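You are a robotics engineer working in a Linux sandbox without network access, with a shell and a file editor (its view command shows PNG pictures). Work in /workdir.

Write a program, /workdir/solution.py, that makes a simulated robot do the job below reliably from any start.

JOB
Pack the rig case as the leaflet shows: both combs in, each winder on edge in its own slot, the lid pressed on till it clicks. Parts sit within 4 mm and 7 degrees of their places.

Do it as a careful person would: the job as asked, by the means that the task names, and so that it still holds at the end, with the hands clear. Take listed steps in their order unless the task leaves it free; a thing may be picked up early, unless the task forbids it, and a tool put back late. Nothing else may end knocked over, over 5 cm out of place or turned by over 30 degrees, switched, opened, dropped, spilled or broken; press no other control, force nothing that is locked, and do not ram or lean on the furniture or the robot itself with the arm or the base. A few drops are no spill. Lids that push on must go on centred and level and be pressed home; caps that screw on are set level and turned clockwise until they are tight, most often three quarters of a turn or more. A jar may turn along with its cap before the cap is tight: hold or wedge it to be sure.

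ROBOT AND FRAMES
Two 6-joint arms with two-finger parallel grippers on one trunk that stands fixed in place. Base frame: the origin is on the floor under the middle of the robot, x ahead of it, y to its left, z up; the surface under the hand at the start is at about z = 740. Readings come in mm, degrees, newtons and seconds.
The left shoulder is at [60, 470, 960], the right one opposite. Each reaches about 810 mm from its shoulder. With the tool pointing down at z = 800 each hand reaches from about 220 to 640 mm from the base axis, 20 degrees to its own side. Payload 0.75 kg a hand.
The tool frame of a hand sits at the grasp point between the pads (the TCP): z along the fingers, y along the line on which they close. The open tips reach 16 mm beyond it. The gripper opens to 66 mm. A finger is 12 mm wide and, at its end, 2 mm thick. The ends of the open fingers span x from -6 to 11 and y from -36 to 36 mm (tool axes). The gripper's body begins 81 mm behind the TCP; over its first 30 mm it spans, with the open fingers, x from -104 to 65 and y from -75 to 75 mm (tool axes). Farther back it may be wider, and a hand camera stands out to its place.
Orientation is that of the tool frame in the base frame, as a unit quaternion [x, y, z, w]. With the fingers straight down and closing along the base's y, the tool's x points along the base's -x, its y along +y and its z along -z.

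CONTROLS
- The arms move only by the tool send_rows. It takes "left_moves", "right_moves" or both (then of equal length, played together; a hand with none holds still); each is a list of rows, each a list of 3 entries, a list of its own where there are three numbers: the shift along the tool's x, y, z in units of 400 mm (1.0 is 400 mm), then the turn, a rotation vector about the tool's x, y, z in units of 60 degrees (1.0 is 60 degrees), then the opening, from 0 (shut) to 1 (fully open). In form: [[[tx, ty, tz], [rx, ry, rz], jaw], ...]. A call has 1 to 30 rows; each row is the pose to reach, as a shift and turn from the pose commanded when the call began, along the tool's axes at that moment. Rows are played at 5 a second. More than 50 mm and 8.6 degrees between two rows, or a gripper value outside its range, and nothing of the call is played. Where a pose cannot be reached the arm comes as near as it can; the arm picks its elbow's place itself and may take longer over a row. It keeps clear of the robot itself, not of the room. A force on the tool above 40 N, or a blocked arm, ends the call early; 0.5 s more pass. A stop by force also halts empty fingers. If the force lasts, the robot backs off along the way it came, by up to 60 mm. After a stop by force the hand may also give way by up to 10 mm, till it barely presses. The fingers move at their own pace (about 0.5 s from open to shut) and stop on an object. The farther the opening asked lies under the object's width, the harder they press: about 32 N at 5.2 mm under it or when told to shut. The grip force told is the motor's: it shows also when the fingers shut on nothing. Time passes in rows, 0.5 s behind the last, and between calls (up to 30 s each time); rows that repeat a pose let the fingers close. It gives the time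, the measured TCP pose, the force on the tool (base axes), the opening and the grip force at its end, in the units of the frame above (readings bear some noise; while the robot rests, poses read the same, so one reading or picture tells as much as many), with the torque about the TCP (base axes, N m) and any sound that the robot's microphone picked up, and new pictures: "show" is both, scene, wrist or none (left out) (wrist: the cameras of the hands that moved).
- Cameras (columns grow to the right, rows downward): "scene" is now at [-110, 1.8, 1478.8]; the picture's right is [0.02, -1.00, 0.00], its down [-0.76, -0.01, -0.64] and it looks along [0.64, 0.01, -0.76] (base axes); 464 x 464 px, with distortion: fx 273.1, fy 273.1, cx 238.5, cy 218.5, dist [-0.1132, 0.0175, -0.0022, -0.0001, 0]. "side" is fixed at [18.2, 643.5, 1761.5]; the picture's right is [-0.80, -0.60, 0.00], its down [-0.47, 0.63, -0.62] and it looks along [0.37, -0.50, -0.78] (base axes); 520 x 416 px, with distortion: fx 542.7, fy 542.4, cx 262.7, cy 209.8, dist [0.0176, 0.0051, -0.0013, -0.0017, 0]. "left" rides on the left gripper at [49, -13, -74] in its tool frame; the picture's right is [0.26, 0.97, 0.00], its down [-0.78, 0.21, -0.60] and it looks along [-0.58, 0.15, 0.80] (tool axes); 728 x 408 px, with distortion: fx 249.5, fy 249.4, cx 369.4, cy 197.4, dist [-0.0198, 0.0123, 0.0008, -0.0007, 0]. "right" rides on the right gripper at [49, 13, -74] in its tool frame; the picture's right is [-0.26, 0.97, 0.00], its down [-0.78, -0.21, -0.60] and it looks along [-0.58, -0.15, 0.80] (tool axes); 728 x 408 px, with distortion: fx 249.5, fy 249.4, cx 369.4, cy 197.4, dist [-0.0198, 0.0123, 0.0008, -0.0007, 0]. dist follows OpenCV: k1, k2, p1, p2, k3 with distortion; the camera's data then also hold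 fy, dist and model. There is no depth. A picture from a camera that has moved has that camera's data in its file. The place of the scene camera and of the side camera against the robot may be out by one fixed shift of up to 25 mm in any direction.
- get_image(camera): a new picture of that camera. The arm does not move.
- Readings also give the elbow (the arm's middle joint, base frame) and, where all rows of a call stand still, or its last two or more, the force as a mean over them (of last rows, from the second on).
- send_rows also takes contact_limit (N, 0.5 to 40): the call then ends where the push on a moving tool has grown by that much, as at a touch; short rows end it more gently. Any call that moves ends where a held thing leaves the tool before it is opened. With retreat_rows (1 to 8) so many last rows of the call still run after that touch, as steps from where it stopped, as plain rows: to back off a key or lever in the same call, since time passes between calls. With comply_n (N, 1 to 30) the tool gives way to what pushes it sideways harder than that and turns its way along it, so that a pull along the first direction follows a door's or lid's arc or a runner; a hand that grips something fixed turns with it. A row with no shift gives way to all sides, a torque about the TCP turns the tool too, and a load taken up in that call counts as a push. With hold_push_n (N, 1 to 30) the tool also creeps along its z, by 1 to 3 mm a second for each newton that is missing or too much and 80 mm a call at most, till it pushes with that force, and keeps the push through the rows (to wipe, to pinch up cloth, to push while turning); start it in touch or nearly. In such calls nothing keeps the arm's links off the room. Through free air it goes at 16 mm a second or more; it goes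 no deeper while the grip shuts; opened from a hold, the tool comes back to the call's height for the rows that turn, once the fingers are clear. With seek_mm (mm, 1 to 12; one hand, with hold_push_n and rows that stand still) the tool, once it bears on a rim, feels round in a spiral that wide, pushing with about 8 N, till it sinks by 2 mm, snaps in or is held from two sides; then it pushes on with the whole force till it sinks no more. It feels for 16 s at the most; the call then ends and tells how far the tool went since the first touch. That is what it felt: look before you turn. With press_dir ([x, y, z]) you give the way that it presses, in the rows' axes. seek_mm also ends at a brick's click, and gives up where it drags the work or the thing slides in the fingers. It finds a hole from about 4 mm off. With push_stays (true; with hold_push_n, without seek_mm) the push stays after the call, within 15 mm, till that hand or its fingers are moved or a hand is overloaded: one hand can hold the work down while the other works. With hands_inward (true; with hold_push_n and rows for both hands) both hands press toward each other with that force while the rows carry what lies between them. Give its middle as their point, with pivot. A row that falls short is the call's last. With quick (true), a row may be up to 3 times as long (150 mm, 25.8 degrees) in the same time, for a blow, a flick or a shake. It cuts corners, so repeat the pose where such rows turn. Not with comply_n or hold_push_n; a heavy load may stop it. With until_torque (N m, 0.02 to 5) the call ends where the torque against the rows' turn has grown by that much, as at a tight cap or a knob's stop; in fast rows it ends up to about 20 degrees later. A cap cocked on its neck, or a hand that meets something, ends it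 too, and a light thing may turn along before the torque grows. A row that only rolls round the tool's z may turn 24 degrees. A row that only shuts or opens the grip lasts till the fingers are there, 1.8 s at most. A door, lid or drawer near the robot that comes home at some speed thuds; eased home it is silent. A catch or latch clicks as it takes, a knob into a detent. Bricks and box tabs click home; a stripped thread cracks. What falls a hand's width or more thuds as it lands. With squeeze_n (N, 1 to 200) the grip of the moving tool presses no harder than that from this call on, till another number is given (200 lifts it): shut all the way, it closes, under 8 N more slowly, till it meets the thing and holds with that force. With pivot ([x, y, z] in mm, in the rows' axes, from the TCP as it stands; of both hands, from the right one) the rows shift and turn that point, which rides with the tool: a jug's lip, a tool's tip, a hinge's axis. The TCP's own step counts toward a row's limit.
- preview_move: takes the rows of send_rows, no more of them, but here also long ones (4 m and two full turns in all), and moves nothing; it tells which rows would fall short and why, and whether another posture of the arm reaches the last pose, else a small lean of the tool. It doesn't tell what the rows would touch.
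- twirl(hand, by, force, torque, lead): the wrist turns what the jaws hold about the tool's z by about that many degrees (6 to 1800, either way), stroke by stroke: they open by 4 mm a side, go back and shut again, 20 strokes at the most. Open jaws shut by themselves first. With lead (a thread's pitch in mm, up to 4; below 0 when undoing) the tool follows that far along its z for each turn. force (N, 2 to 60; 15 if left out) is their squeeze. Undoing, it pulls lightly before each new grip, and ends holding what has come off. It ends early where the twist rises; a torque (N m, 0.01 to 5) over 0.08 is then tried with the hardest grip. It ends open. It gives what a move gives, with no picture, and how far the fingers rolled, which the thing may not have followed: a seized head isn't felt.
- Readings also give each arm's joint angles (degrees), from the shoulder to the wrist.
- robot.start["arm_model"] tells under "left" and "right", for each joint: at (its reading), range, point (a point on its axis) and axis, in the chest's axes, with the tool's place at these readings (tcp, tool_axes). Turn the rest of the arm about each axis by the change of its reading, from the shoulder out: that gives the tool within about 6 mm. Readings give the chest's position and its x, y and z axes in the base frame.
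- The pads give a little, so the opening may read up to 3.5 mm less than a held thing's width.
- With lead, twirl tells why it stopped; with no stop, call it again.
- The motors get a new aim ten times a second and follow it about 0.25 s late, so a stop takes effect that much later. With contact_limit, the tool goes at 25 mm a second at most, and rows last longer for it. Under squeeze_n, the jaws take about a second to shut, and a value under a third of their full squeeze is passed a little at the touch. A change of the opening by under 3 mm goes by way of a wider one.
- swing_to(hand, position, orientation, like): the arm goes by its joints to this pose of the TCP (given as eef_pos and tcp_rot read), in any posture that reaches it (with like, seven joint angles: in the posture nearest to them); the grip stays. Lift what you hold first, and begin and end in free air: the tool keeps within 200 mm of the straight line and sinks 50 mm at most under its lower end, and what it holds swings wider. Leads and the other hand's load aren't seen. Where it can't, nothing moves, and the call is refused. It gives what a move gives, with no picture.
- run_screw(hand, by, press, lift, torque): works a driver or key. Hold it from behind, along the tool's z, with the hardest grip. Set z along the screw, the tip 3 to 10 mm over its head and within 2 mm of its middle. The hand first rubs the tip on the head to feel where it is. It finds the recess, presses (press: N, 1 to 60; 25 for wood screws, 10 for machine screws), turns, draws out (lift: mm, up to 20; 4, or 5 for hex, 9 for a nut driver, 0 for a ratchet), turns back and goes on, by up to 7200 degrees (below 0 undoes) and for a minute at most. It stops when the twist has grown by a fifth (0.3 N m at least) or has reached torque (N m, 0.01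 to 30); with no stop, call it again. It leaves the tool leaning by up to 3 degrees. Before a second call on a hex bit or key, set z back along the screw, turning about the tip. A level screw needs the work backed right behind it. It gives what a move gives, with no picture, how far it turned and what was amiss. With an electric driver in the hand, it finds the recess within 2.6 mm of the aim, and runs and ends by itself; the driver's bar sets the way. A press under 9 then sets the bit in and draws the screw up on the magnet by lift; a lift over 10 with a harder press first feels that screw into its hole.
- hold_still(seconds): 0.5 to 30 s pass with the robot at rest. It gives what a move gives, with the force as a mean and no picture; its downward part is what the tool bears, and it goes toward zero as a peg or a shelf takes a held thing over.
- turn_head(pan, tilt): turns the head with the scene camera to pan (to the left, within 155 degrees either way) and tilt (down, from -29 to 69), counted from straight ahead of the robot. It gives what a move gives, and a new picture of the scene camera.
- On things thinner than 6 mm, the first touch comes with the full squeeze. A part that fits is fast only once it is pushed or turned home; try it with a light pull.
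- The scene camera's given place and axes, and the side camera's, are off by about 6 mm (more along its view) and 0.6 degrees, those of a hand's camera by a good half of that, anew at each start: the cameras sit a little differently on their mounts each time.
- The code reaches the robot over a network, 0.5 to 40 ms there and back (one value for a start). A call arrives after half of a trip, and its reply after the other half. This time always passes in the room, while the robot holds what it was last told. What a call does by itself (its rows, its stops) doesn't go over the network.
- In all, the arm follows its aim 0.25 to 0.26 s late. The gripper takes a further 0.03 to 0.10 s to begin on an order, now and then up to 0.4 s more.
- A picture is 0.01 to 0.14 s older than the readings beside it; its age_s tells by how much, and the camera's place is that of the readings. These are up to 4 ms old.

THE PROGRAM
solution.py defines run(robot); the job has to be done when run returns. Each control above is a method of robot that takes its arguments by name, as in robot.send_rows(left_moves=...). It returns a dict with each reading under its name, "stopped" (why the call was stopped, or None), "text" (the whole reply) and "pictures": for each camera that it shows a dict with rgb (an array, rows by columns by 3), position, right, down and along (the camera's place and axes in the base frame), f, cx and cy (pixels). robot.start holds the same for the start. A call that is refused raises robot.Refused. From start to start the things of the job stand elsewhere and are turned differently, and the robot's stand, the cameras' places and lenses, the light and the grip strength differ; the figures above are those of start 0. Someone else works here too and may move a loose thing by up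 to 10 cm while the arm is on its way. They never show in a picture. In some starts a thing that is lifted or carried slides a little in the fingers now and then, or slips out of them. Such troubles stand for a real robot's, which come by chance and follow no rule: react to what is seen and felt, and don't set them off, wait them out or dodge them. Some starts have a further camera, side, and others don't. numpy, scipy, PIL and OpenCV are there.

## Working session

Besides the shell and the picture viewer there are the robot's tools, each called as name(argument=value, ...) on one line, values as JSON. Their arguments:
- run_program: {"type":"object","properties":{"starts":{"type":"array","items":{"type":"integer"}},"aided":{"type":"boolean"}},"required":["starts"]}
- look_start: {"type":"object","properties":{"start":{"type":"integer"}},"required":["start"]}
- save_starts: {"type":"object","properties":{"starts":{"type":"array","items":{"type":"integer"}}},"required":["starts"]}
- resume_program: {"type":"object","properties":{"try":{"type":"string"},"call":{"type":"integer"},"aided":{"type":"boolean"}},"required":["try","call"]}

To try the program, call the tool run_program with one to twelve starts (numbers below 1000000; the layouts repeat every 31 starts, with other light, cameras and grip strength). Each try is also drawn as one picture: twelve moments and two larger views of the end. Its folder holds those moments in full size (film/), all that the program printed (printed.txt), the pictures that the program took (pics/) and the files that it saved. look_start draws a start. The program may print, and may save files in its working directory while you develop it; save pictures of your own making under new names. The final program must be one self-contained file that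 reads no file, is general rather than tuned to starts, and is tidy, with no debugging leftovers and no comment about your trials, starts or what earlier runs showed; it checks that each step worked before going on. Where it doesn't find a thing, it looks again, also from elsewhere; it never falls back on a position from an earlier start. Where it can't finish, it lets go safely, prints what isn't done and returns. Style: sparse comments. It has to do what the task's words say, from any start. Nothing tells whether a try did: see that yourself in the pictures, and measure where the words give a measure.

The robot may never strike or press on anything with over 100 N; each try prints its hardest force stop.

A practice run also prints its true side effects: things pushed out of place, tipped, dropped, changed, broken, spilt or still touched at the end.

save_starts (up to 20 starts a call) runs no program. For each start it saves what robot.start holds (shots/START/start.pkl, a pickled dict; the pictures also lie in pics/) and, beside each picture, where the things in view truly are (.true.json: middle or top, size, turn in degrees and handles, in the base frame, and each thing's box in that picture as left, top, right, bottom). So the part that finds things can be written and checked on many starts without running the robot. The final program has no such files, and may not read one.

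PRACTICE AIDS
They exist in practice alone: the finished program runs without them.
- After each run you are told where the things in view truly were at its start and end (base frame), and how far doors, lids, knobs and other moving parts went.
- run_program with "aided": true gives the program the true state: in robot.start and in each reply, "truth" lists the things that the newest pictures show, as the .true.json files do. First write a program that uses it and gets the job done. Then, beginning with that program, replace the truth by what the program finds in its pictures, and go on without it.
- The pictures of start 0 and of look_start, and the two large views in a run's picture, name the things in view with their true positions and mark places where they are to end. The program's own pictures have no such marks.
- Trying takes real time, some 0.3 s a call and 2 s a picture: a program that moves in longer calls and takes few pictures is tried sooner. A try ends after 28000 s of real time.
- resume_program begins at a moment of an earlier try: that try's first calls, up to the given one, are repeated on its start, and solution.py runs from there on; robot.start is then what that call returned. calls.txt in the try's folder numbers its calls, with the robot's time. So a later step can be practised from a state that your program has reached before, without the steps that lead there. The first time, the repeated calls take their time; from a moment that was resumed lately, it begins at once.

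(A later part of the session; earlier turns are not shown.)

```bash
cd /workdir && cat src/i_pack.py src/j_run.py aid.py rec.py replay.py see.py dev.py ed.py plantest.py fr.py
```

```text
# ---------------------------------------------------------------- picking and placing

def apart(A, B):
    twist = gap(A, B)
    return norm(twist[:3]), norm(twist[3:]) / DEG


def approach(cell, thing, giver):
    """Brings a hand over the part and looks, until the part is seen to lie as planned."""
    for _ in range(4):
        plan, before = plan_move(cell, thing, giver), thing.pose
        normal = (thing.pose @ turn(EX, 90 * plan.face))[:3, 2]
        hover = shifted(thing.pose @ plan.grasp, HOVER * normal)
        plan.arm.jaw = 2 * girth(thing, plan.face)[0] + 30 if giver else WIDE
        cell.transit(plan.arm, hover)
        view = cell.look(plan.arm)
        if not cell.follow(view, thing, spread([4, 4, 2], [2.5, 2.5, 4])):
            thing.pose = thing.pose if giver else None
            raise Setback('not where it was')
        if max(apart(before, thing.pose)) < 6:
            return plan
    raise Setback('does not lie still')


def pick(cell, thing, giver=None):
    plan = approach(cell, thing, giver)
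    arm, width, terrain = plan.arm, 2 * girth(thing, plan.face)[0], cell.terrain(thing)
    normal, tool = (thing.pose @ turn(EX, 90 * plan.face))[:3, 2], thing.pose @ plan.grasp
    arm.jaw = width + min((16, 13, 10, 7), key=lambda room: terrain.crowding(tool, width + room) - room / 4)
    cell.glide(arm, shifted(tool, 20 * normal), pace=.2)
    looked = False
    for height in (12, 4, 0, 0):
        if height == 0 and not looked:
            looked = cell.follow(cell.look(arm), thing, spread(1.5, 2))
        pad = apply(arm.tool, PAD)
        miss = apply(thing.pose @ plan.grasp, PAD) + height * normal - pad
        if norm(miss) > 1.2:
            cell.nudge(arm, miss, pad)
    note('grasp', 0, thing, arm.tool @ inv(plan.grasp))
    cell.set_jaw(arm, 0)
    if not width - 5 < arm.width < width + 4:
        raise Setback('missed')
    if giver:
        giver.load = None
    arm.load, arm.grip = thing, inv(plan.held)
    if giver:
        cell.set_jaw(giver, giver.width + 12)
        cell.glide(giver, giver.tool @ pose(-50 * EZ))
        cell.park(giver)
    else:
        cell.glide(arm, shifted(arm.tool, (52 - apply(thing.pose, thing.hull)[:, 2].min()) * EZ), pace=.3)
    if not cell.follow_load(arm, cell.look(arm)):
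        raise Setback('not seen in the hand')
    return plan


def release(cell, arm):
    thing, arm.load = arm.load, None
    cell.set_jaw(arm, arm.width + 10)
    cell.glide(arm, shifted(arm.tool, 45 * EZ), pace=.3)
    arm.jaw = WIDE
    return cell.follow(cell.look(arm), thing, spread([2, 2, 3], 3))


def lower(cell, arm, base, seat, gates):
    """Brings the load over its seat and feels it down past the rims at the heights `gates`."""
    thing = arm.load

    def observe():
        view = cell.look(arm)
        if gates:
            cell.follow(view, base, spread([.8, .8, .3], [.1, .1, .3]))
        if not cell.follow_load(arm, view):
            raise Setback('not seen in the hand')

    def miss():
        return apply(base.pose @ seat @ inv(thing.pose), thing.foot) - thing.foot

    observe()
    for height in (15, 11, 8):
        cell.glide(arm, shifted(base.pose @ seat, (max(gates, default=0) + height) * EZ) @ inv(arm.grip), pace=.2)
        note('aligned', height, thing, base.pose @ seat)
        if not gates or abs(gap(thing.pose, base.pose @ seat)[5]) < (1 if thing.winder else .25) * DEG:
            break
    if gates:
        observe()
    pressed = wiggles = 0
    for _ in range(30):
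        offset = miss()
        height = -offset[2]
        note('p %.1f f %.1f' % (pressed, arm.force[2]), wiggles, thing, base.pose @ seat)
        if height < .8 or pressed > 2.5 and height < (7 if thing.winder else 3):
            return True
        if pressed > 3:
            if wiggles == 3:
                return False
            wiggles += 1
            cell.wiggle(arm, 1.5 + 1.5 * wiggles, 1)
            observe()
            pressed = max(pressed + 1 - (height + miss()[2]), 0)
            continue
        wary = norm(offset[:2] * [1, .5 if thing.winder else 1]) > .45 and any(0 < height - g < 5 for g in gates)
        step = 1.2 if wary else min(3.5 if height > min(gates, default=0) - 2 else 5, height + .5)
        cell.nudge(arm, np.r_[np.clip(.8 * offset[:2], -2, 2), -step], thing.foot)
        pressed = max(.85 * pressed + step - (height + miss()[2]), 0)
    return False


def place(cell, arm, goal, home):
    thing = arm.load
    base = thing.base if home else cell.case
    gates = {'comb': (20, 12), 'lid': (6,)}.get(thing.kind, (17, 14)) if home else ()
    seat = inv(base.pose) @ goal
    cell.transit(arm, shifted(goal, 50 * EZ) @ inv(arm.grip))
    for _ in range(3):
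        if lower(cell, arm, base, seat, gates):
            break
        cell.glide(arm, shifted(goal, 42 * EZ) @ inv(arm.grip))
    release(cell, arm)
    note('released', 0, thing, goal)


def pack(cell, thing):
    for _ in range(3):
        plan = pick(cell, thing)
        if plan.purpose == 'pass':
            cell.transit(plan.arm, plan.goal @ inv(plan.arm.grip))
            cell.follow_load(plan.arm, cell.look(plan.arm))
            plan = pick(cell, thing, plan.arm)
        place(cell, plan.arm, plan.goal, plan.purpose == 'home')
        if plan.purpose == 'home':
            thing.pose = max(thing.likes(thing.pose), key=lambda T: np.trace(T[:3, :3].T @ thing.home[:3, :3]))
            return


def survey(cell):
    left, right = cell.arms
    views = []
    for arm, places in ((right, [(0, -40), (-140, -110), (-30, -290), (130, -70)]),
                        (left, [(0, 110), (-150, 90), (-130, 290), (110, 300), (130, 110)])):
        for x, y in places:
            views.append(cell.inspect((x, y, 0), 260, [arm]))
    return views


def run(robot):
    cell = Cell(robot)
    for arm in cell.arms:
        arm.find_mount(View(robot.start['pictures'][arm.name]))
        cell.swing(arm, np.array([0, 0, 88, 0, 75, 0]) * DEG)
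        cell.parked.add(arm)
    overview = find_board(cell)
    views = survey(cell)
    find_things(cell, views)
    order = {'long': ['red', 'yellow', 'blue', 'orange', 'green'], 'short': ['blue', 'green', 'orange', 'red', 'yellow']}
    cell.combs.sort(key=lambda comb: -comb.pose[1, 3])
    for comb, (kind, y) in zip(cell.combs, BAY.items()):
        comb.base, comb.seat = cell.case, pose((0, y, CASE_FLOOR + 8.5))
        for winder in cell.winders:
            if winder.kind == kind:
                x = (order[kind].index(winder.colour) - 2) * SLOT_PITCH
                winder.base, winder.seat = comb, pose((x, 0, COMB_BASE - 8.5 + 15)) @ turn(EZ, 90)
    cell.lid.base, cell.lid.seat = cell.case, pose((0, 0, CASE_FLANGE + 25)) @ turn(EZ, 90)
    job(cell)


def true_pose(t,kind):
    T=pose(np.array(t['centre'])-Rec.origin)@turn(EZ,t['yaw']+90*(kind=='comb'))
    if t['tilt']>25:
        c=[T@turn(EX,s*t['tilt']) for s in SIDES]
    else: c=[T@turn(EY,s*t['tilt']) for s in SIDES]
    return max(c,key=lambda A:A[0,2]*np.sign(T[0,3]))
def find_board(cell):
    view=View(cell.robot.get_image(camera='scene')['pictures']['scene'])
    for arm in cell.arms: arm.stand=pose(-Rec.origin+[7,-6,0])
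def find_things(cell,views):
    pool=list(Rec.all.values())[::-1]
    for thing in cell.things:
        t=[t for t in pool if thing.name in t['name']][0]; pool.remove(t)
        thing.pose=true_pose(t,thing.kind)
    t=Rec.all.get('case leaflet',dict(centre=Rec.origin+[280,-30,121],yaw=-90))
    cell.leaflet=(cell.leaflet[0],pose(np.array(t['centre'])-Rec.origin-[96,0,133])@turn(EZ,t['yaw']+90))
def job(cell):
    for t in cell.combs+cell.winders[3:7]+[cell.lid]:
        pack(cell,t)


import os, pickle, time, traceback
_F=[None]
def log(*a):
    if _F[0] is None: _F[0]=open(os.environ.get('LOGF','log.txt'),'w')
    with np.printoptions(precision=1,suppress=True,linewidth=200):
        print('[%d %.0fs]'%(Rec.n,Rec.t),*[round(float(x),2) if isinstance(x,(float,np.floating)) else ' '.join(str(x).split()).replace('[ ','[') for x in a],file=_F[0],flush=True)
class Rec:
    n=0;t=0;truth=[];all={};origin=None
    def __init__(s,robot):
        s.r=robot;s.start=robot.start;s.Refused=robot.Refused;s.f=None if type(robot).__name__=='Replay' else open('rec.pkl','wb');s.put('start',{},s.start)
    def put(s,name,kw,r):
        if isinstance(r,dict):
            Rec.t=r.get('t',Rec.t)
            if r.get('pictures'):
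                Rec.truth=[t for t in r.get('truth',[]) if 'yaw' in t]
                for t in Rec.truth:
                    if t['name']=='case kit board' and Rec.origin is None: Rec.origin=np.array(t['centre'])+[25,0,2]
                    Rec.all[t['name']+(str(np.round(np.array(t['centre'])/20)) if 'comb' in t['name'] else '')]=t
            r={**r,'pictures':{c:{k:v for k,v in p.items() if k!='rgb'} for c,p in r.get('pictures',{}).items()}}
        if s.f: pickle.dump((name,kw,r),s.f);s.f.flush()
    def __getattr__(s,name):
        def call(**kw):
            Rec.n+=1
            try: r=getattr(s.r,name)(**kw)
            except s.Refused as e:
                s.put(name,kw,str(e)); log('REFUSED',name,e); raise
            s.put(name,kw,r)
            if r.get('stopped'): log('STOPPED',r['stopped'])
            for k in r:
                if not k.startswith(('left','right','chest','head')) and k not in ('stopped','text','t','truth','pictures','taken'): log('EXTRA',k,r[k])
            return r
        return call
def true_near(thing):
    c=[t for t in Rec.truth if thing.name in t['name']]
    if not c or thing.pose is None or Rec.origin is None: return ''
    t=min(c,key=lambda t:norm(np.array(t['centre'])-Rec.origin-thing.pose[:3,3]))
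    yaw=np.arctan2(thing.pose[1,0],thing.pose[0,0])/DEG-t['yaw']-90*(thing.kind=='comb')
    return 'est-true %s yaw %.1f tilt %.1f/%d'%(np.round(thing.pose[:3,3]+Rec.origin-t['centre'],1),(yaw+90)%180-90,np.arccos(np.clip(thing.pose[2,2],-1,1))/DEG,t['tilt'])
def tw(t): return np.r_[t[:3],t[3:]/DEG]
def note(tag,h,thing,goal): log('   ',tag,h,'off',tw(gap(goal,thing.pose)))
def _wrap(owner,name,after):
    f=getattr(owner,name) if not isinstance(owner,dict) else owner[name]
    def g(*a,**k):
        t=time.process_time(); r=f(*a,**k); _T[name]=_T.get(name,0)+time.process_time()-t; after(r,*a,**k); return r
    if isinstance(owner,dict): owner[name]=g
    else: setattr(owner,name,g)
_T={}
def _keep(r,v,*a,**k): v.last=r; v.fits=getattr(v,'fits',[])+[r]
_wrap(View,'locate',_keep); _wrap(View,'track',_keep)
def _look(v,cell,arm,**k): v.n=Rec.n; log('  look',arm.name,'n',v.last.matched,'share',v.last.share,'corr',tw(gap(v.last.motion@v.last.pose,v.last.pose)),'w',arm.width); HOOK('look',v,cell,arm)
_wrap(Cell,'look',_look)
def _follow(r,cell,v,thing,*a,**k): log('    follow',thing.name,r,v.last.matched,v.last.share,'moved',tw(gap(inv(v.last.motion)@v.last.pose,v.last.pose)),true_near(thing)); HOOK('follow',v,cell,thing)
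_wrap(Cell,'follow',_follow)
def _move(r,cell,arm,postures,*a,**k): norm(gap(arm.tool_at(postures[-1]),arm.tool)[:3])>7 and log('      move',arm.name,'err',tw(gap(arm.tool_at(postures[-1]),arm.tool)),'dq*10',(arm.q-postures[-1])/DEG*10,'q',np.round(arm.q/DEG))
_wrap(Cell,'move',_move)
def _plan(p,cell,thing,giver=None):
    U=turn(EX,-90*p.face)
    log('PLAN',thing.name,'at',thing.pose[:3,3],p.arm.name,p.purpose,'cost',p.cost,'face',p.face,'pad',apply(U@p.held,PAD),'pitch',np.arcsin((U@p.held)[2,0])/DEG,'skew',gap(U@p.held,U@p.grasp)[3:]/DEG,'goal',p.goal[:3,3],'lean',np.arccos(min(1,abs(p.goal[2,2])))/DEG)
_wrap(globals(),'plan_move',_plan)
def HOOK(*a): pass
cv2.setNumThreads(1)
_run=run
def run(robot):
    try: _run(Rec(robot))
    except Exception:
        log(traceback.format_exc()); print('CRASH',traceback.format_exc()[-300:])
    log('cpu',time.process_time(),{k:round(v,1) for k,v in _T.items()})
import os,sys,pickle,glob
os.environ['LOGF']=os.environ.get('LOGF','/tmp/replay.log')
import cv2
class Done(BaseException): pass
def records(d):
    f=open(d+'/rec.pkl','rb'); out=[]
    while True:
        try: out.append(pickle.load(f))
        except Exception: return out
def with_rgb(d,n,r):
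    r=dict(r); r['pictures']={c:{**p,'rgb':cv2.imread('%s/pics/%03d_%s.png'%(d,n,c))[...,::-1]} for c,p in r['pictures'].items()}
    return r
class Replay:
    class Refused(Exception): pass
    def __init__(s,d,until=10**9):
        s.d=d; s.L=records(d)[:until+1]; s.n=0; s.start=with_rgb(d,0,s.L[0][2]); s.nums=sorted({int(os.path.basename(f).split('_')[0]) for f in glob.glob(d+'/pics/*.png')})[1:]
    def __getattr__(s,name):
        def call(**kw):
            s.n+=1
            if s.n>=len(s.L): raise Done()
            nm,k,r=s.L[s.n]
            if nm!=name or set(k)!=set(kw): print('DIVERGED at',s.n,nm,list(k),name,list(kw)); raise Done()
            if isinstance(r,str): raise s.Refused(r)
            return with_rgb(s.d,s.nums.pop(0),r) if r['pictures'] else r
        return call
def load(path):
    G={'__name__':'sol'}; exec(compile(open(path).read(),path,'exec'),G); return G
def replay(G,d,until=10**9):
    try: G['run'](Replay(d,until))
    except Done: pass
# see.py run_dir calls [solution] [mode] : draws fits at those calls
import sys
from replay import *
import numpy as np, dev
d=glob.glob('runs/'+sys.argv[1])[0]; want=eval(sys.argv[2]); sol=sys.argv[3] if len(sys.argv)>3 and sys.argv[3]!='-' else d+'/solution.py'
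zoom=len(sys.argv)>4
G=load(sol); V={}
def hook(kind,v,cell,x):
    if getattr(v,'n',None) in want:
        V.setdefault(v.n,[v,[]]); f=v.last
        if hasattr(f,'edges'):
            e=v.edges([x.body] if kind=='follow' and x.pose is not None else [cell.board,cell.case.body],cell.bodies(x) if kind=='follow' else cell.bodies()[2:],5)
            V[v.n][1].append((e.points,(255,255,0) if kind=='look' else (0,255,255)))
G['HOOK']=hook
replay(G,d,max(want))
ims=[]
for n in want:
    v,e=V[n]
    im=dev.draw(v,e,2)[300:816,364:1092].copy() if zoom else dev.draw(v,e,1)
    cv2.putText(im,str(n),(5,20),0,.7,(0,255,0),2); ims.append(im)
dev.grid(ims,min(2,len(ims)),'v/a.png')
import numpy as np, cv2, pickle, json, glob
from scipy.spatial.transform import Rotation as Rot
def camT(p):
    T=np.eye(4); T[:3,:3]=np.c_[p['right'],p['down'],p['along']]; T[:3,3]=p['position']
    u,_,v=np.linalg.svd(T[:3,:3]); T[:3,:3]=u@v
    return T
def proj(p,X,T=None):
    T=camT(p) if T is None else T
    Xc=(np.asarray(X,float)-T[:3,3])@T[:3,:3]
    x=Xc[...,0]/Xc[...,2]; y=Xc[...,1]/Xc[...,2]; k1,k2,p1,p2,k3=p['dist']; r=x*x+y*y; g=1+k1*r+k2*r*r+k3*r**3
    return np.stack([p['f']*(x*g+2*p1*x*y+p2*(r+2*x*x))+p['cx'],p['fy']*(y*g+p1*(r+2*y*y)+2*p2*x*y)+p['cy']],-1)
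def truth(s):
    T={}
    for f in glob.glob(f'shots/{s}/pics/*.true.json'):
        for t in json.load(open(f))['things']:
            if 'size' in t: T[(t['name'],tuple(t['centre']))]=t
    return list(T.values())
def grid(ims,n,name):
    ims=list(ims)
    while len(ims)%n: ims.append(ims[0]*0)
    cv2.imwrite(name,np.vstack([np.hstack(ims[i:i+n]) for i in range(0,len(ims),n)])[...,::-1])
np.set_printoptions(precision=2,suppress=True,linewidth=170)
exec(open('/workdir/src/a_geom.py').read())
def kin(s):
    d=pickle.load(open(f'/workdir/shots/{s}/start.pkl','rb'))
    return {h:Kinematics(d['arm_model'][h],np.array(d['chest position'])) for h in ('left','right')}
exec(open('/workdir/src/b_vision.py').read())
def draw(v,edges_list,scale=1,gamma=.7,flip=True):
    im=(255*(v.rgb/255.)**gamma).astype(np.uint8)
    im=cv2.resize(im,None,fx=scale,fy=scale,interpolation=cv2.INTER_CUBIC)
    m=cv2.resize(v.clear,None,fx=scale,fy=scale,interpolation=cv2.INTER_NEAREST)==0
    im[m]=im[m]*np.array([1,.8,1])
    for P,col in edges_list:
        for u in (v.project(P)+.5)*scale-.5:
            if abs(u).max()<5000: cv2.circle(im,tuple(np.round(u*8).astype(int).tolist()),8,col,-1,cv2.LINE_AA,3)
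    return np.ascontiguousarray(im[::-1,::-1]) if flip else im
def toolT(r,h): return pose(r[h+'_eef_pos'],Rotation.from_quat(r[h+'_tcp_rot']).as_matrix())
exec(open('/workdir/src/c_fingers.py').read())
def mountfit(r,h):
    v=View(r['pictures'][h]); nom=v.pose=inv(toolT(r,h))@v.pose; e=finger_edges(r[h+'_grip_width'])
    f=v.fit(lambda m:Edges(apply(m,e.points),e.along@m[:3,:3].T,e.change),v.pose[:3,3],spread([2.5,2.5,4.5],.25,v.pose))
    return nom,inv(f.motion)@nom
def plot(series,size=(900,220),title=''):
    im=np.full((size[1],size[0],3),255,np.uint8); al=np.concatenate([np.asarray(s,float) for s in series]); lo,hi=np.nanmin(al),np.nanmax(al)+1e-9
    st=10**np.floor(np.log10((hi-lo)/1.5))
    Y=lambda y:int(size[1]-8-(y-lo)/(hi-lo)*(size[1]-16))
    for y in np.arange(np.ceil(lo/st),hi/st)*st: cv2.line(im,(0,Y(y)),(size[0],Y(y)),(220,220,220)); cv2.putText(im,f'{y:.3g}',(0,Y(y)+4),0,.35,(0,0,0))
    for s,c in zip(series,[(200,0,0),(0,140,0),(0,0,220),(0,0,0),(200,120,0),(160,0,160)]):
        P=np.array([(35+i*(size[0]-45)/max(len(s)-1,1),Y(y)) for i,y in enumerate(s)],np.int32); cv2.polylines(im,[P],False,c,1,cv2.LINE_AA)
        for p in P: cv2.circle(im,tuple(p.tolist()),2,c,-1)
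    cv2.putText(im,title,(60,15),0,.5,(0,0,0)); return im
def sub(f,*pairs):
    f='/workdir/'+(f if '.' in f else 'src/'+f+'.py'); s=open(f).read()
    for a,b in zip(pairs[::2],pairs[1::2]):
        assert s.count(a)==1,(f,s.count(a),a); s=s.replace(a,b)
    open(f,'w').write(s)
def block(f,start,end,new):
    f='/workdir/'+(f if '.' in f else 'src/'+f+'.py'); s=open(f).read()
    assert s.count(start)==1,(f,s.count(start),start); i=s.index(start); j=s.index(end,i+1) if end else len(s)
    open(f,'w').write(s[:i]+new+s[j:])
import os,sys,pickle,json,glob
os.environ['LOGF']='/dev/stdout'
exec(open('/workdir/solution.py').read())
class R: pass
for s in eval(sys.argv[1]):
    r=R(); r.start=pickle.load(open(f'shots/{s}/start.pkl','rb'))
    Rec.all={}
    for f in glob.glob(f'shots/{s}/pics/*.true.json'):
        for t in json.load(open(f))['things']:
            if 'size' in t: Rec.all[t['name']+(str(t['centre']) if 'comb' in t['name'] else '')]=t
    Rec.origin=np.array(Rec.all['rig case']['centre'])-[0,0,12]
    cell=Cell(r)
    for arm in cell.arms: arm.stand=pose(-Rec.origin)
    try: find_things(cell,None)
    except Exception as e: print(s,'skip',repr(e)); continue
    order = {'long': ['red', 'yellow', 'blue', 'orange', 'green'], 'short': ['blue', 'green', 'orange', 'red', 'yellow']}
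    for comb, y in zip(sorted(cell.combs, key=lambda c: -c.pose[1, 3]), BAY.values()): comb.home = pose((0, y, CASE_FLOOR + 8.5))
    for winder in cell.winders:
        winder.home = pose(((order[winder.kind].index(winder.colour) - 2) * SLOT_PITCH, BAY[winder.kind], CASE_FLOOR + COMB_BASE + 15)) @ turn(EZ, 90)
    cell.lid.home = pose((0, 0, CASE_FLANGE + 25)) @ turn(EZ, 90)
    print('==',s,Rec.origin,flush=True)
    for t in cell.things:
        giver=None
        for k in range(4):
            try: p=plan_move(cell,t,giver)
            except Setback as e: print('FAIL',t.name,t.pose[:3,3],e,flush=True); break
            t.pose=p.goal
            if giver: giver.load=None
            giver=None
            if p.purpose=='home': break
            if p.purpose=='pass':
                giver=p.arm; giver.q=giver.joints(p.goal@p.held); giver.width=28; giver.load=t
        t.pose=t.home
print(_T)
import sys
from replay import *
import numpy as np
np.set_printoptions(precision=2,suppress=True,linewidth=170,floatmode='fixed',sign=' ')
d=glob.glob('runs/'+sys.argv[1])[0]; G=load(d+'/solution.py'); D=np.pi/180
play=G['Cell'].play; rows=[]
def p(cell,arm,aims,**k):
    q0=arm.q.copy(); a0=arm.aim.copy(); r=play(cell,arm,aims,**k); rows.append((G['Rec'].n,arm.name[0],len(aims),(arm.aim-a0)/D,(arm.q-q0)/D,(arm.q-arm.aim)/D,arm.force)); return r
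G['Cell'].play=p
replay(G,d)
a,b=eval(sys.argv[2])
for r in rows:
    if a<=r[0]<=b: print('%3d %s %2d'%r[:3],'da',r[3],'dq',r[4],'lag',r[5],np.round(r[6]).astype(int))
```

```bash
cd /workdir && ls runs runs/* | head -120; cat tab.txt | head -70; du -sh runs
```

```text
runs:
002_start1
004_start1
005_start5
006_start0
006_start16
006_start29
007_start0
007_start16
008_start19
008_start7
009_start22
009_start30
009_start7

runs/002_start1:
pics

runs/004_start1:
calls.txt
film
film.png
log.pkl
pics
printed.txt
solution.py

runs/005_start5:
calls.txt
film
film.png
log.pkl
pics
printed.txt
solution.py

runs/006_start0:
calls.txt
film
film.png
pics
printed.txt
solution.py

runs/006_start16:
calls.txt
film
film.png
pics
printed.txt
solution.py

runs/006_start29:
calls.txt
film
film.png
pics
printed.txt
solution.py

runs/007_start0:
calls.txt
film
film.png
log.pkl
pics
printed.txt
solution.py

runs/007_start16:
calls.txt
film
film.png
log.pkl
pics
printed.txt
solution.py

runs/008_start19:
calls.txt
film
film.png
log.txt
pics
printed.txt
rec.pkl
solution.py

runs/008_start7:
calls.txt
film
film.png
log.txt
pics
printed.txt
rec.pkl
solution.py

runs/009_start22:
calls.txt
film
film.png
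log.txt
pics
printed.txt
rec.pkl
solution.py

runs/009_start30:
calls.txt
film
film.png
log.txt
pics
printed.txt
rec.pkl
solution.py

runs/009_start7:
calls.txt
== 0 ['scene', 'right', 'left', 'side'] [306.4, 738.5, 1070.4] [336.1, -109.4, 1044.5] [1.1, 49.9] [0.0, 0.0, 960.1] {'scene': ((464, 464), 273.1), 'right': ((408, 728), 249.5), 'left': ((408, 728), 249.5), 'side': ((416, 520), 542.7)}
    case kit board [532.0, -5.0, 750.0] [780.0, 320.0, 20.0] -90.0 0 
    case lid [539.0, -291.0, 777.0] [239.0, 153.0, 50.0] -169.0 0 
    long blue winder [409.0, 284.0, 767.0] [130.0, 10.0, 30.0] -81.0 0 
    long green winder [478.0, 307.0, 767.0] [130.0, 10.0, 30.0] -90.0 0 
    long orange winder [347.0, 313.0, 745.0] [130.0, 10.0, 30.0] 99.0 90 
    long red winder [524.0, 307.0, 767.0] [130.0, 10.0, 30.0] -90.0 0 
    long yellow winder [570.0, 307.0, 767.0] [130.0, 10.0, 30.0] -90.0 0 
    rig case [557.0, -5.0, 764.0] [239.0, 153.0, 24.0] -90.0 0 
    short blue winder [678.0, 351.0, 767.0] [83.0, 10.0, 30.0] 39.0 0 
    short green winder [662.0, 265.0, 767.0] [83.0, 10.0, 30.0] -107.0 0 
    short orange winder [512.0, 185.0, 767.0] [83.0, 10.0, 30.0] -90.0 0 
    short red winder [357.0, 2.0, 755.0] [83.0, 10.0, 30.0] 92.0 0 
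    short yellow winder [558.0, 185.0, 767.0] [83.0, 10.0, 30.0] -90.0 0 
    slotted comb [388.0, 126.0, 760.0] [30.0, 139.0, 17.0] -19.0 0 
    slotted comb [414.0, -71.0, 760.0] [30.0, 139.0, 17.0] 0.0 0 
== 1 ['scene', 'right', 'left', 'side'] [328.3, 716.0, 1041.2] [365.9, -202.7, 1018.5] [-10.6, 47.8] [-0.0, 0.0, 959.9] {'scene': ((464, 464), 248.4), 'right': ((408, 728), 249.5), 'left': ((408, 728), 249.5), 'side': ((416, 520), 537.9)}
    case kit board [482.0, -55.0, 750.0] [780.0, 320.0, 20.0] -90.0 0 
    case lid [564.0, -345.0, 777.0] [239.0, 153.0, 50.0] -79.0 0 
    long blue winder [382.0, 257.0, 767.0] [130.0, 10.0, 30.0] -90.0 0 
    long green winder [428.0, 257.0, 767.0] [130.0, 10.0, 30.0] -90.0 0 
    long orange winder [566.0, 257.0, 767.0] [130.0, 10.0, 30.0] -90.0 0 
    long red winder [474.0, 257.0, 767.0] [130.0, 10.0, 30.0] -90.0 0 
    long yellow winder [520.0, 257.0, 767.0] [130.0, 10.0, 30.0] -90.0 0 
315M	runs
```

```bash
cd /workdir && cat runs/009_start7/log.txt | cut -c1-200 | head -150
```

```text
[5 8s] look right n 445 share 0.79 corr [-2.6 4.9 2.7 0.5 2. -3.2] w 66.1
[7 11s] look right n 315 share 0.72 corr [-0. 0.2 0.1 -0. 0. 0.1] w 66.1
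[9 14s] look right n 452 share 0.97 corr [-0.3 -0.2 -0.4 -0. -0. 0. ] w 66.1
[11 17s] look right n 511 share 0.83 corr [0.5 0.5 0.2 0.1 -0. 0. ] w 66.1
[14 24s] look left n 795 share 0.79 corr [-13.5 3.5 -3.6 0.3 -2.6 -2.6] w 66.1
[16 27s] look left n 746 share 0.74 corr [0.4 0.8 0. -0.1 0.1 0. ] w 66.1
[18 30s] look left n 650 share 0.77 corr [-0. 0.4 0.2 0.1 -0. -0. ] w 66.1
[20 34s] look left n 530 share 0.72 corr [-0.4 0.5 -0.3 0.1 -0.1 -0. ] w 66.1
[22 37s] look left n 783 share 0.83 corr [-0.1 -0.5 -0.1 0. -0. 0. ] w 66.1
[22 37s] PLAN comb at [-161. -47. 8.] left home cost 1.44 face 0 pad [13. -0. 1.2] pitch 8.0 skew [0. 0. 0.] goal [0. 45.6 12.5] lean 0.0
[24 43s] look left n 334 share 0.82 corr [-0.1 0. -0.3 -0.1 0.1 0.1] w 66.1
[24 43s] follow comb True 260 0.98 moved [-0.1 -0.1 0.1 -0.3 -0. 0.2] est-true [-0.1 -0.1 0.1] yaw 0.2 tilt 0.3/0
[28 48s] look left n 151 share 0.78 corr [-0.1 -0.3 -0.1 -0. 0. -0. ] w 45.9
[28 48s] follow comb True 333 0.97 moved [0.2 -0. -0.1 0.1 -0.1 0. ] est-true [0. -0.1 -0.1] yaw 0.2 tilt 0.3/0
[30 50s]  grasp 0 off [-0.6 0.6 0.1 0.1 -0.3 0.1]
[33 54s] look left n 193 share 0.8 corr [0.1 -0. 0.2 0. 0. 0. ] w 28.8
[33 54s] follow comb True 315 0.88 moved [-0.4 0.8 0.1 -0.1 -0.1 0. ] est-true [0.1 -0.7 -0.5] yaw 0.3 tilt 0.3/0
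[35 60s] look left n 347 share 0.77 corr [0.5 0.3 -0.5 -0.2 0.1 -0.1] w 28.8
[35 60s] follow case True 226 0.65 moved [-0. -0.1 -0.1 -0. 0. 0. ] est-true [-0. -0.1 -12.1] yaw -90.0 tilt 0.0/0
[35 60s] follow comb True 349 0.89 moved [-0.1 0.3 0.3 -0.2 -0.3 -0. ] est-true [-0.5 0.6 -0.3] yaw -0.2 tilt 0.5/1
[36 62s]  aligned 15 off [1.9 -1.3 36.1 -0.2 -0.3 0.1]
[37 62s] look left n 379 share 0.81 corr [0. 0. -0. 0. 0. -0.1] w 28.8
[37 62s] follow case True 256 0.68 moved [0. -0. -0. -0. 0. 0.] est-true [-0. -0.1 -12.1] yaw -90.0 tilt 0.0/0
[37 62s] follow comb True 362 0.92 moved [0. -0. 0. -0.1 -0. 0. ] est-true [-0.2 -0.2 0.3] yaw 0.1 tilt 0.5/1
[37 62s]  p 0.0 f 2.9 0 off [1.9 -1.8 35.9 -0.3 -0.4 0. ]
[38 63s]  p 0.0 f 0.2 0 off [-0.9 0.8 28.7 0.1 -0. -0.1]
[39 64s]  p 0.0 f 2.7 0 off [-0.8 0.2 25.2 -0.2 -0.3 -0.1]
[40 65s]  p 0.0 f 2.3 0 off [-1.4 1.4 20.7 -0.2 -0.3 -0.1]
[41 66s]  p 0.0 f 2.2 0 off [-0.6 1.4 18.5 -0.2 -0.4 -0.2]
[42 67s]  p 0.0 f 2.4 0 off [0.2 -0. 13.5 -0.1 -0.3 -0. ]
[43 68s]  p 1.7 f 4.3 0 off [0.6 -0.7 11.7 -0.1 -0.3 -0.1]
[44 69s]  p 3.1 f 3.8 0 off [0.6 -0.4 9.9 -0.2 -0.4 -0. ]
[46 74s] look left n 299 share 0.76 corr [0.2 0. -0. 0.1 -0. 0. ] w 28.8
[46 74s] follow case True 214 0.65 moved [-0.2 0.3 0.3 -0.1 0. 0. ] est-true [-0.2 0.2 -11.8] yaw -89.9 tilt 0.1/0
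[46 74s] follow comb True 387 0.96 moved [-0. -0. 0. -0.1 0.3 -0. ] est-true [-0.1 0.5 -0.5] yaw 0.0 tilt 0.3/0
[46 74s]  p 1.1 f 1.4 1 off [0.1 -0.4 6.9 -0.1 -0.2 -0. ]
[47 75s]  p 1.8 f 3.8 1 off [-0.4 -0.1 2.7 0. -0. -0.1]
[48 76s]  p 3.0 f 3.2 1 off [0.6 -0.5 1. -0.1 -0.2 -0.1]
[51 80s] look left n 410 share 0.76 corr [0. 0.2 0.2 -0. 0. 0. ] w 65.8
[51 80s] follow comb True 288 0.98 moved [-0.2 0.1 -1.2 -0. 0.2 0. ] est-true [0.2 0.5 0.4] yaw -0.0 tilt 0.2/0
[51 80s]  released 0 off [0.2 -0.2 -0.1 -0.2 0. -0. ]
[51 80s] PLAN comb at [-65. -150. 8.] right home cost 1.7 face 0 pad [-13. 0. 1.2] pitch 24.0 skew [0. 0. 0.] goal [-0.1 -68.6 12.8] lean 0.09
[55 95s] look right n 301 share 0.8 corr [0. -0.3 0.8 -0.4 -0.1 -0. ] w 66.1
[55 95s] follow comb True 244 0.99 moved [0.2 -0.5 1.7 -0. -0.7 0.4] est-true [0.2 -0.5 1.7] yaw 0.4 tilt 0.7/0
[59 100s] look right n 207 share 0.73 corr [0.7 -0. -0.5 0.1 0.1 -0.1] w 43.1
[59 100s] follow comb True 313 0.96 moved [-0.1 -0. -0.5 -0.1 0.3 -0.1] est-true [0.1 -0.6 1.3] yaw 0.3 tilt 0.4/0
[60 100s]  grasp 0 off [-0.4 -0.1 0.2 0.6 -0.4 -0. ]
[63 104s] look right n 152 share 0.69 corr [-0.1 0.3 0.3 -0. 0. 0. ] w 29.1
[63 104s] follow comb True 290 0.91 moved [-0.5 -0. 0. 0.2 -0.1 0.1] est-true [0.1 -0.7 1.5] yaw 0.5 tilt 0.3/0
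[65 107s] look right n 350 share 0.81 corr [0.4 0.2 -0.6 0. 0.2 0. ] w 29.1
[65 107s] follow case True 213 0.68 moved [-0.1 -0.1 0.2 0. -0. 0.1] est-true [-0.3 0.1 -11.6] yaw -89.9 tilt 0.1/0
[65 107s] follow comb True 294 0.88 moved [-0. -0.1 0.2 0.1 -0. 0. ] est-true [0.1 0.1 1.1] yaw 0.2 tilt 0.3/1
[66 108s]  aligned 15 off [1.8 2. 39. 0.6 -0.5 -0.1]
[67 109s] look right n 322 share 0.83 corr [0.2 0. 0. 0.1 0. 0. ] w 29.1
[67 109s] follow case True 229 0.71 moved [-0. -0.1 -0. 0. 0. 0. ] est-true [-0.4 -0. -11.6] yaw -89.8 tilt 0.1/0
[67 109s] follow comb True 311 0.91 moved [0. 0. -0.1 0.1 0.1 0.1] est-true [-0.2 -0.6 0.7] yaw 0.1 tilt 0.8/1
[67 109s]  p 0.0 f 3.2 0 off [1.9 2.3 38.7 0.7 -0.4 -0. ]
[68 110s]  p 0.0 f 0.6 0 off [-1.1 -1.7 29.6 0.2 0. -0.1]
[69 111s]  p 0.0 f 2.4 0 off [-0.4 -0.8 26.1 0.2 0. -0. ]
[70 112s]  p 0.0 f 3.0 0 off [0.1 0.1 22.1 0.2 0.1 -0. ]
[71 113s]  p 0.4 f 3.3 0 off [0.8 1.1 19.1 0.3 -0. -0.1]
[72 114s]  p 0.0 f 0.9 0 off [-0.7 0.5 14.7 0.3 -0.1 -0. ]
[73 115s]  p 0.0 f 0.7 0 off [-0.8 -0.6 12.7 0.2 -0.1 0.1]
[74 116s]  p 2.0 f 2.6 0 off [0. 0.4 13.5 0.4 -0.2 0. ]
[75 117s]  p 1.8 f 3.4 0 off [0.4 1.3 12.4 0.5 -0.2 -0. ]
[76 118s]  p 2.6 f 4.9 0 off [0.5 1.3 12.2 0.5 -0.2 -0. ]
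[77 118s]  p 3.3 f 4.4 0 off [0.5 1.3 12.1 0.5 -0.2 -0.1]
[79 124s] look right n 144 share 0.71 corr [0.1 0.1 -0.3 -0. 0. 0. ] w 29.1
[79 124s] follow case True 174 0.64 moved [0. 0.1 0.1 0. -0. -0.1] est-true [-0.3 0. -11.5] yaw -89.9 tilt 0.0/0
[79 124s] follow comb True 332 0.97 moved [0.1 0. -0.2 0.1 0.9 -0. ] est-true [0.6 -0.6 1. ] yaw 0.0 tilt 0.8/1
[79 124s]  p 2.1 f 2.1 1 off [-0.1 0.2 9.9 0.6 0.6 -0.1]
[80 125s]  p 3.5 f 3.9 1 off [-0.5 -0.3 6.7 0.5 0.7 -0.1]
[82 130s] look right n 138 share 0.77 corr [-0.3 0.3 0. -0. 0. -0. ] w 29.1
[82 130s] follow case True 171 0.66 moved [0.3 -0.2 0.1 0. -0. -0. ] est-true [-0. -0.1 -11.4] yaw -90.0 tilt 0.0/0
[82 130s] follow comb True 335 0.98 moved [-0. 0. 0.1 0.1 -0.7 -0. ] est-true [-0.4 -0.3 0.9] yaw 0.1 tilt 0.7/1
[82 130s]  p 0.6 f 0.4 2 off [0.6 -0.3 2.8 0.7 0. 0. ]
[83 131s]  p 3.6 f 2.1 2 off [0.6 -0.4 2.6 0.6 0. 0. ]
[86 135s] look right n 482 share 0.81 corr [-0. -0.2 0.3 0.1 -0. -0.1] w 66.1
[86 135s] follow comb True 253 0.96 moved [-0.1 0.1 -2.8 -0.7 -0.3 0. ] est-true [-0.4 -0.2 0.9] yaw 0.1 tilt 0.3/0
[86 135s]  released 0 off [0.6 -0.6 0.1 0. -0.3 0. ]
[86 135s] PLAN long green winder at [-79. 312. 15.] left home cost 0.22 face 0 pad [0. 0. 8.] pitch 24.0 skew [0. 0. 0.] goal [52.2 45.5 21.9] lean 0.19
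[89 143s] look left n 705 share 0.9 corr [-0.4 0.4 0.1 0. 0. -0.1] w 65.8
[89 143s] follow long green winder True 115 0.94 moved [0.1 0.2 0.1 0. 0. 0.1] est-true [0.1 0.2 0.1] yaw 0.1 tilt 0.0/0
[93 148s] look left n 485 share 0.9 corr [-0. 0.2 -0.2 0. -0. 0. ] w 24.9
[93 148s] follow long green winder True 207 0.91 moved [-0.1 0.3 -0.1 -0. 0.2 -0.1] est-true [-0. 0.5 0.1] yaw -0.1 tilt 0.2/0
[94 149s]  grasp 0 off [0. -0.4 -0.3 -0.1 0.1 0.1]
[97 153s] look left n 586 share 0.94 corr [-0.2 -0. 0.1 -0. 0. 0. ] w 9.0
[97 153s] follow long green winder True 187 0.85 moved [-0. 0. -0.1 -0.3 -0. 0. ] est-true [0.2 0.7 0.2] yaw -0.1 tilt 0.1/0
[99 160s] look left n 404 share 0.86 corr [-0.1 -0.2 0.3 0. -0. 0.1] w 9.0
[99 160s] follow comb True 145 0.99 moved [0.1 -0.4 -0.1 0. -0. 0. ] est-true [-0.7 0.1 0.4] yaw -0.0 tilt 0.2/0
[99 160s] follow long green winder True 159 0.8 moved [-0.1 0.2 -0.8 0.8 -0. -0.1] est-true [0. -0.4 0.5] yaw -0.0 tilt 0.9/0
[100 162s]  aligned 15 off [0.5 0.4 32.2 0.3 -0.1 0.1]
[101 162s] look left n 380 share 0.88 corr [0.1 0. 0.1 -0. -0.1 0. ] w 9.0
[101 162s] follow comb True 167 0.99 moved [-0.2 -0. -0. -0. 0. 0. ] est-true [-0.9 0.1 0.3] yaw 0.0 tilt 0.2/0
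[101 162s] follow long green winder True 161 0.83 moved [-0. 0.1 -0.4 0.3 -0.2 0. ] est-true [-0.5 -0.3 0.3] yaw 0.1 tilt 0.4/1
[101 162s]  p 0.0 f 4.1 0 off [0.4 0.6 30.5 0.6 -0.2 0.1]
[102 163s]  p 0.0 f 3.2 0 off [-0.8 0. 26.8 0.3 -0.1 0.2]
[103 164s]  p 0.7 f 4.6 0 off [-0.4 -0.1 24. 0.3 -0.1 0.2]
[104 165s]  p 0.9 f 4.7 0 off [-0.4 -0.2 20.8 0.3 -0.1 0.2]
[105 166s]  p 2.4 f 4.4 0 off [0.2 -0.6 18.9 0.1 -0.3 0.2]
[106 167s]  p 2.9 f 2.8 0 off [0.1 -0.8 16.3 0.1 -0.3 0.2]
[107 168s]  p 1.5 f 3.1 0 off [-0.6 -0. 11.9 0.2 -0.2 -0. ]
[108 169s]  p 1.1 f 3.7 0 off [-0.8 0.6 6.6 0.3 -0.1 -0. ]
[109 170s]  p 0.4 f 4.1 0 off [-0.3 0.5 1.2 0.2 -0.2 0.2]
[110 171s]  p 1.0 f 5.7 0 off [-0. 0.2 0.2 0.1 -0.2 0.1]
[113 174s] look left n 564 share 0.9 corr [0.1 0.1 -0. -0. -0.1 0. ] w 65.8
[113 174s] follow long green winder True 127 0.94 moved [0.1 -0.3 0.3 0.5 -0.2 0.1] est-true [0.1 -0. 0.3] yaw 0.2 tilt 0.6/0
[113 174s]  released 0 off [-0. -0.5 0.4 0.7 -0.4 0.2]
[113 174s] PLAN long blue winder at [-125. 312. 15.] left home cost 0.03 face 0 pad [0. 0. 8.] pitch 16.0 skew [0. 0. 0.] goal [0.1 45.1 21.8] lean 0.19
[115 183s] look left n 817 share 0.89 corr [-0.4 0.1 0.1 -0. 0.1 -0. ] w 65.8
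[115 183s] follow long blue winder True 120 0.98 moved [0. 0.4 0.3 -0.1 0. -0. ] est-true [0. 0.4 0.3] yaw -0.0 tilt 0.1/0
[119 188s] look left n 372 share 0.75 corr [0.1 0.2 -0.1 -0. 0. -0. ] w 24.9
[119 188s] follow long blue winder True 190 0.91 moved [-0.1 0.1 -0.4 -0.2 0.2 -0. ] est-true [-0. 0.5 -0.1] yaw -0.1 tilt 0.4/0
[120 189s]  grasp 0 off [0.7 -0.2 0.8 0.2 -0.1 0.1]
[123 192s] look left n 623 share 0.88 corr [0.1 0.1 0.1 0.1 -0. -0. ] w 9.0
[123 192s] follow long blue winder True 166 0.84 moved [0.1 -0.4 0.4 -0.7 -0.4 -0.1] est-true [0.1 -0. -0.3] yaw 0.1 tilt 0.9/1
[125 200s] look left n 418 share 0.93 corr [-0. -0.2 0.2 -0. 0. 0.1] w 9.0
[125 200s] follow comb True 178 0.99 moved [-0.1 0. 0.1 0. 0. 0.1] est-true [-0. 0.1 0.4] yaw 0.1 tilt 0.2/0
[125 200s] follow long blue winder True 181 0.86 moved [-0.1 -0. -0.2 0.3 -0.1 -0.1] est-true [-0.4 -0.3 0. ] yaw -0.7 tilt 0.1/1
[126 201s]  aligned 15 off [-1.9 0.2 30.2 0.1 0.3 -0.3]
[127 202s] look left n 390 share 0.92 corr [0.1 0.1 0.1 -0. -0. 0. ] w 9.0
[127 202s] follow comb True 192 0.98 moved [0. -0.1 0.1 0. 0. 0. ] est-true [-0. 0.1 0.5] yaw 0.1 tilt 0.2/0
[127 202s] follow long blue winder True 178 0.86 moved [-0. 0.1 -0.1 0.1 -0.1 0. ] est-true [-0. -0.3 -0.2] yaw -0.1 tilt 0.3/1
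[127 202s]  p 0.0 f 4.4 0 off [-2. 0.6 29.8 0.2 0.3 -0.3]
[128 203s]  p 0.0 f 1.0 0 off [-0.1 -0.7 25.3 0.3 0.4 -0.3]
[129 204s]  p 0.3 f 1.6 0 off [0.3 -0.4 22.1 0.4 0.6 -0.3]
[130 204s]  p 0.0 f 3.1 0 off [0.2 -0.2 18.2 0.5 0.8 -0.4]
[131 206s]  p 1.5 f 3.3 0 off [1.9 -1.1 16.3 0.3 0.5 -0.3]
[132 206s]  p 0.0 f 1.9 0 off [-0.1 0.7 11.9 0.5 0.7 -0.4]
[133 207s]  p 2.1 f 2.9 0 off [0.5 0.5 9. 0.3 0.4 -0.2]
[134 208s]  p 0.3 f 3.9 0 off [-0. 0.2 2.6 0.4 0.6 -0.2]
[135 209s]  p 1.4 f 3.9 0 off [0.6 -0.3 0.6 0.2 0.4 -0.2]
[138 213s] look left n 572 share 0.92 corr [0. 0.2 -0.1 0. -0. -0. ] w 66.1
[138 213s] follow long blue winder True 130 0.96 moved [-0.1 -0.1 -0.5 0.4 -0.6 0.1] est-true [-0.5 -0.3 0.2] yaw -0.0 tilt 0.4/0
[138 213s]  released 0 off [0.4 -0.4 0.3 0.6 -0.2 -0. ]
[138 213s] PLAN short red winder at [-172. 268. 15.] left home cost 3.82 face 0 pad [12. 0. 8.] pitch 40.0 skew [0. 0. 0.] goal [26.2 -69.2 22.5] lean 2.27
[140 217s] look left n 601 share 0.97 corr [-0.1 0.1 -0.3 0.3 0.2 -0. ] w 66.1
[140 217s] follow short red winder True 74 0.96 moved [-0.2 0.6 0. -0.4 0.6 -0.2] est-true [-0.2 0.6 0. ] yaw -0.2 tilt 0.7/0
[144 222s] look left n 268 share 0.96 corr [-0.1 -0. 0.2 0.1 -0. -0. ] w 25.2
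[144 222s] follow short red winder True 133 0.78 moved [0.2 -0. -0.1 -0.7 -0.8 0.2] est-true [-0. 0.5 -0. ] yaw -0.0 tilt 1.1/0
[145 223s]  grasp 0 off [-0.7 -0.2 -0.4 -0.7 -0.8 0.4]
[148 226s] look left n 299 share 0.96 corr [0.1 -0.1 0.1 -0. 0. -0. ] w 9.0
[148 226s] follow short red winder True 132 0.8 moved [-0.4 -0.7 0.2 -0.4 0. 0.2] est-true [0.7 -0.1 0.2] yaw -0.2 tilt 0.5/1
[150 230s] look left n 414 share 0.96 corr [-0.1 -0.4 -0.2 -0. -0.1 0. ] w 9.0
[150 230s] follow comb True 135 0.94 moved [-0.2 -0.1 0. -0. 0. 0.1] est-true [-0.7 -0.4 0.9] yaw 0.2 tilt 0.3/0
[150 230s] follow short red winder True 129 0.83 moved [-0. 0.3 -0.2 -0.2 0. 0.1] est-true [-0.7 -0.5 0.6] yaw 0.2 tilt 2.6/2
[151 232s]  aligned 15 off [-0.3 0.3 32.3 0.3 -0.2 -0.2]
[152 232s] look left n 450 share 0.97 corr [0. -0.1 0.2 -0. -0. 0. ] w 9.0
[152 232s] follow comb True 172 0.95 moved [0. 0.1 -0.1 -0. 0. -0. ] est-true [-0.7 -0.3 0.8] yaw 0.2 tilt 0.3/0
[152 232s] follow short red winder True 133 0.94 moved [0. -0. -0.1 -0. -0.2 -0. ] est-true [-0.1 -0.2 -0.1] yaw -0.1 tilt 2.6/2
```

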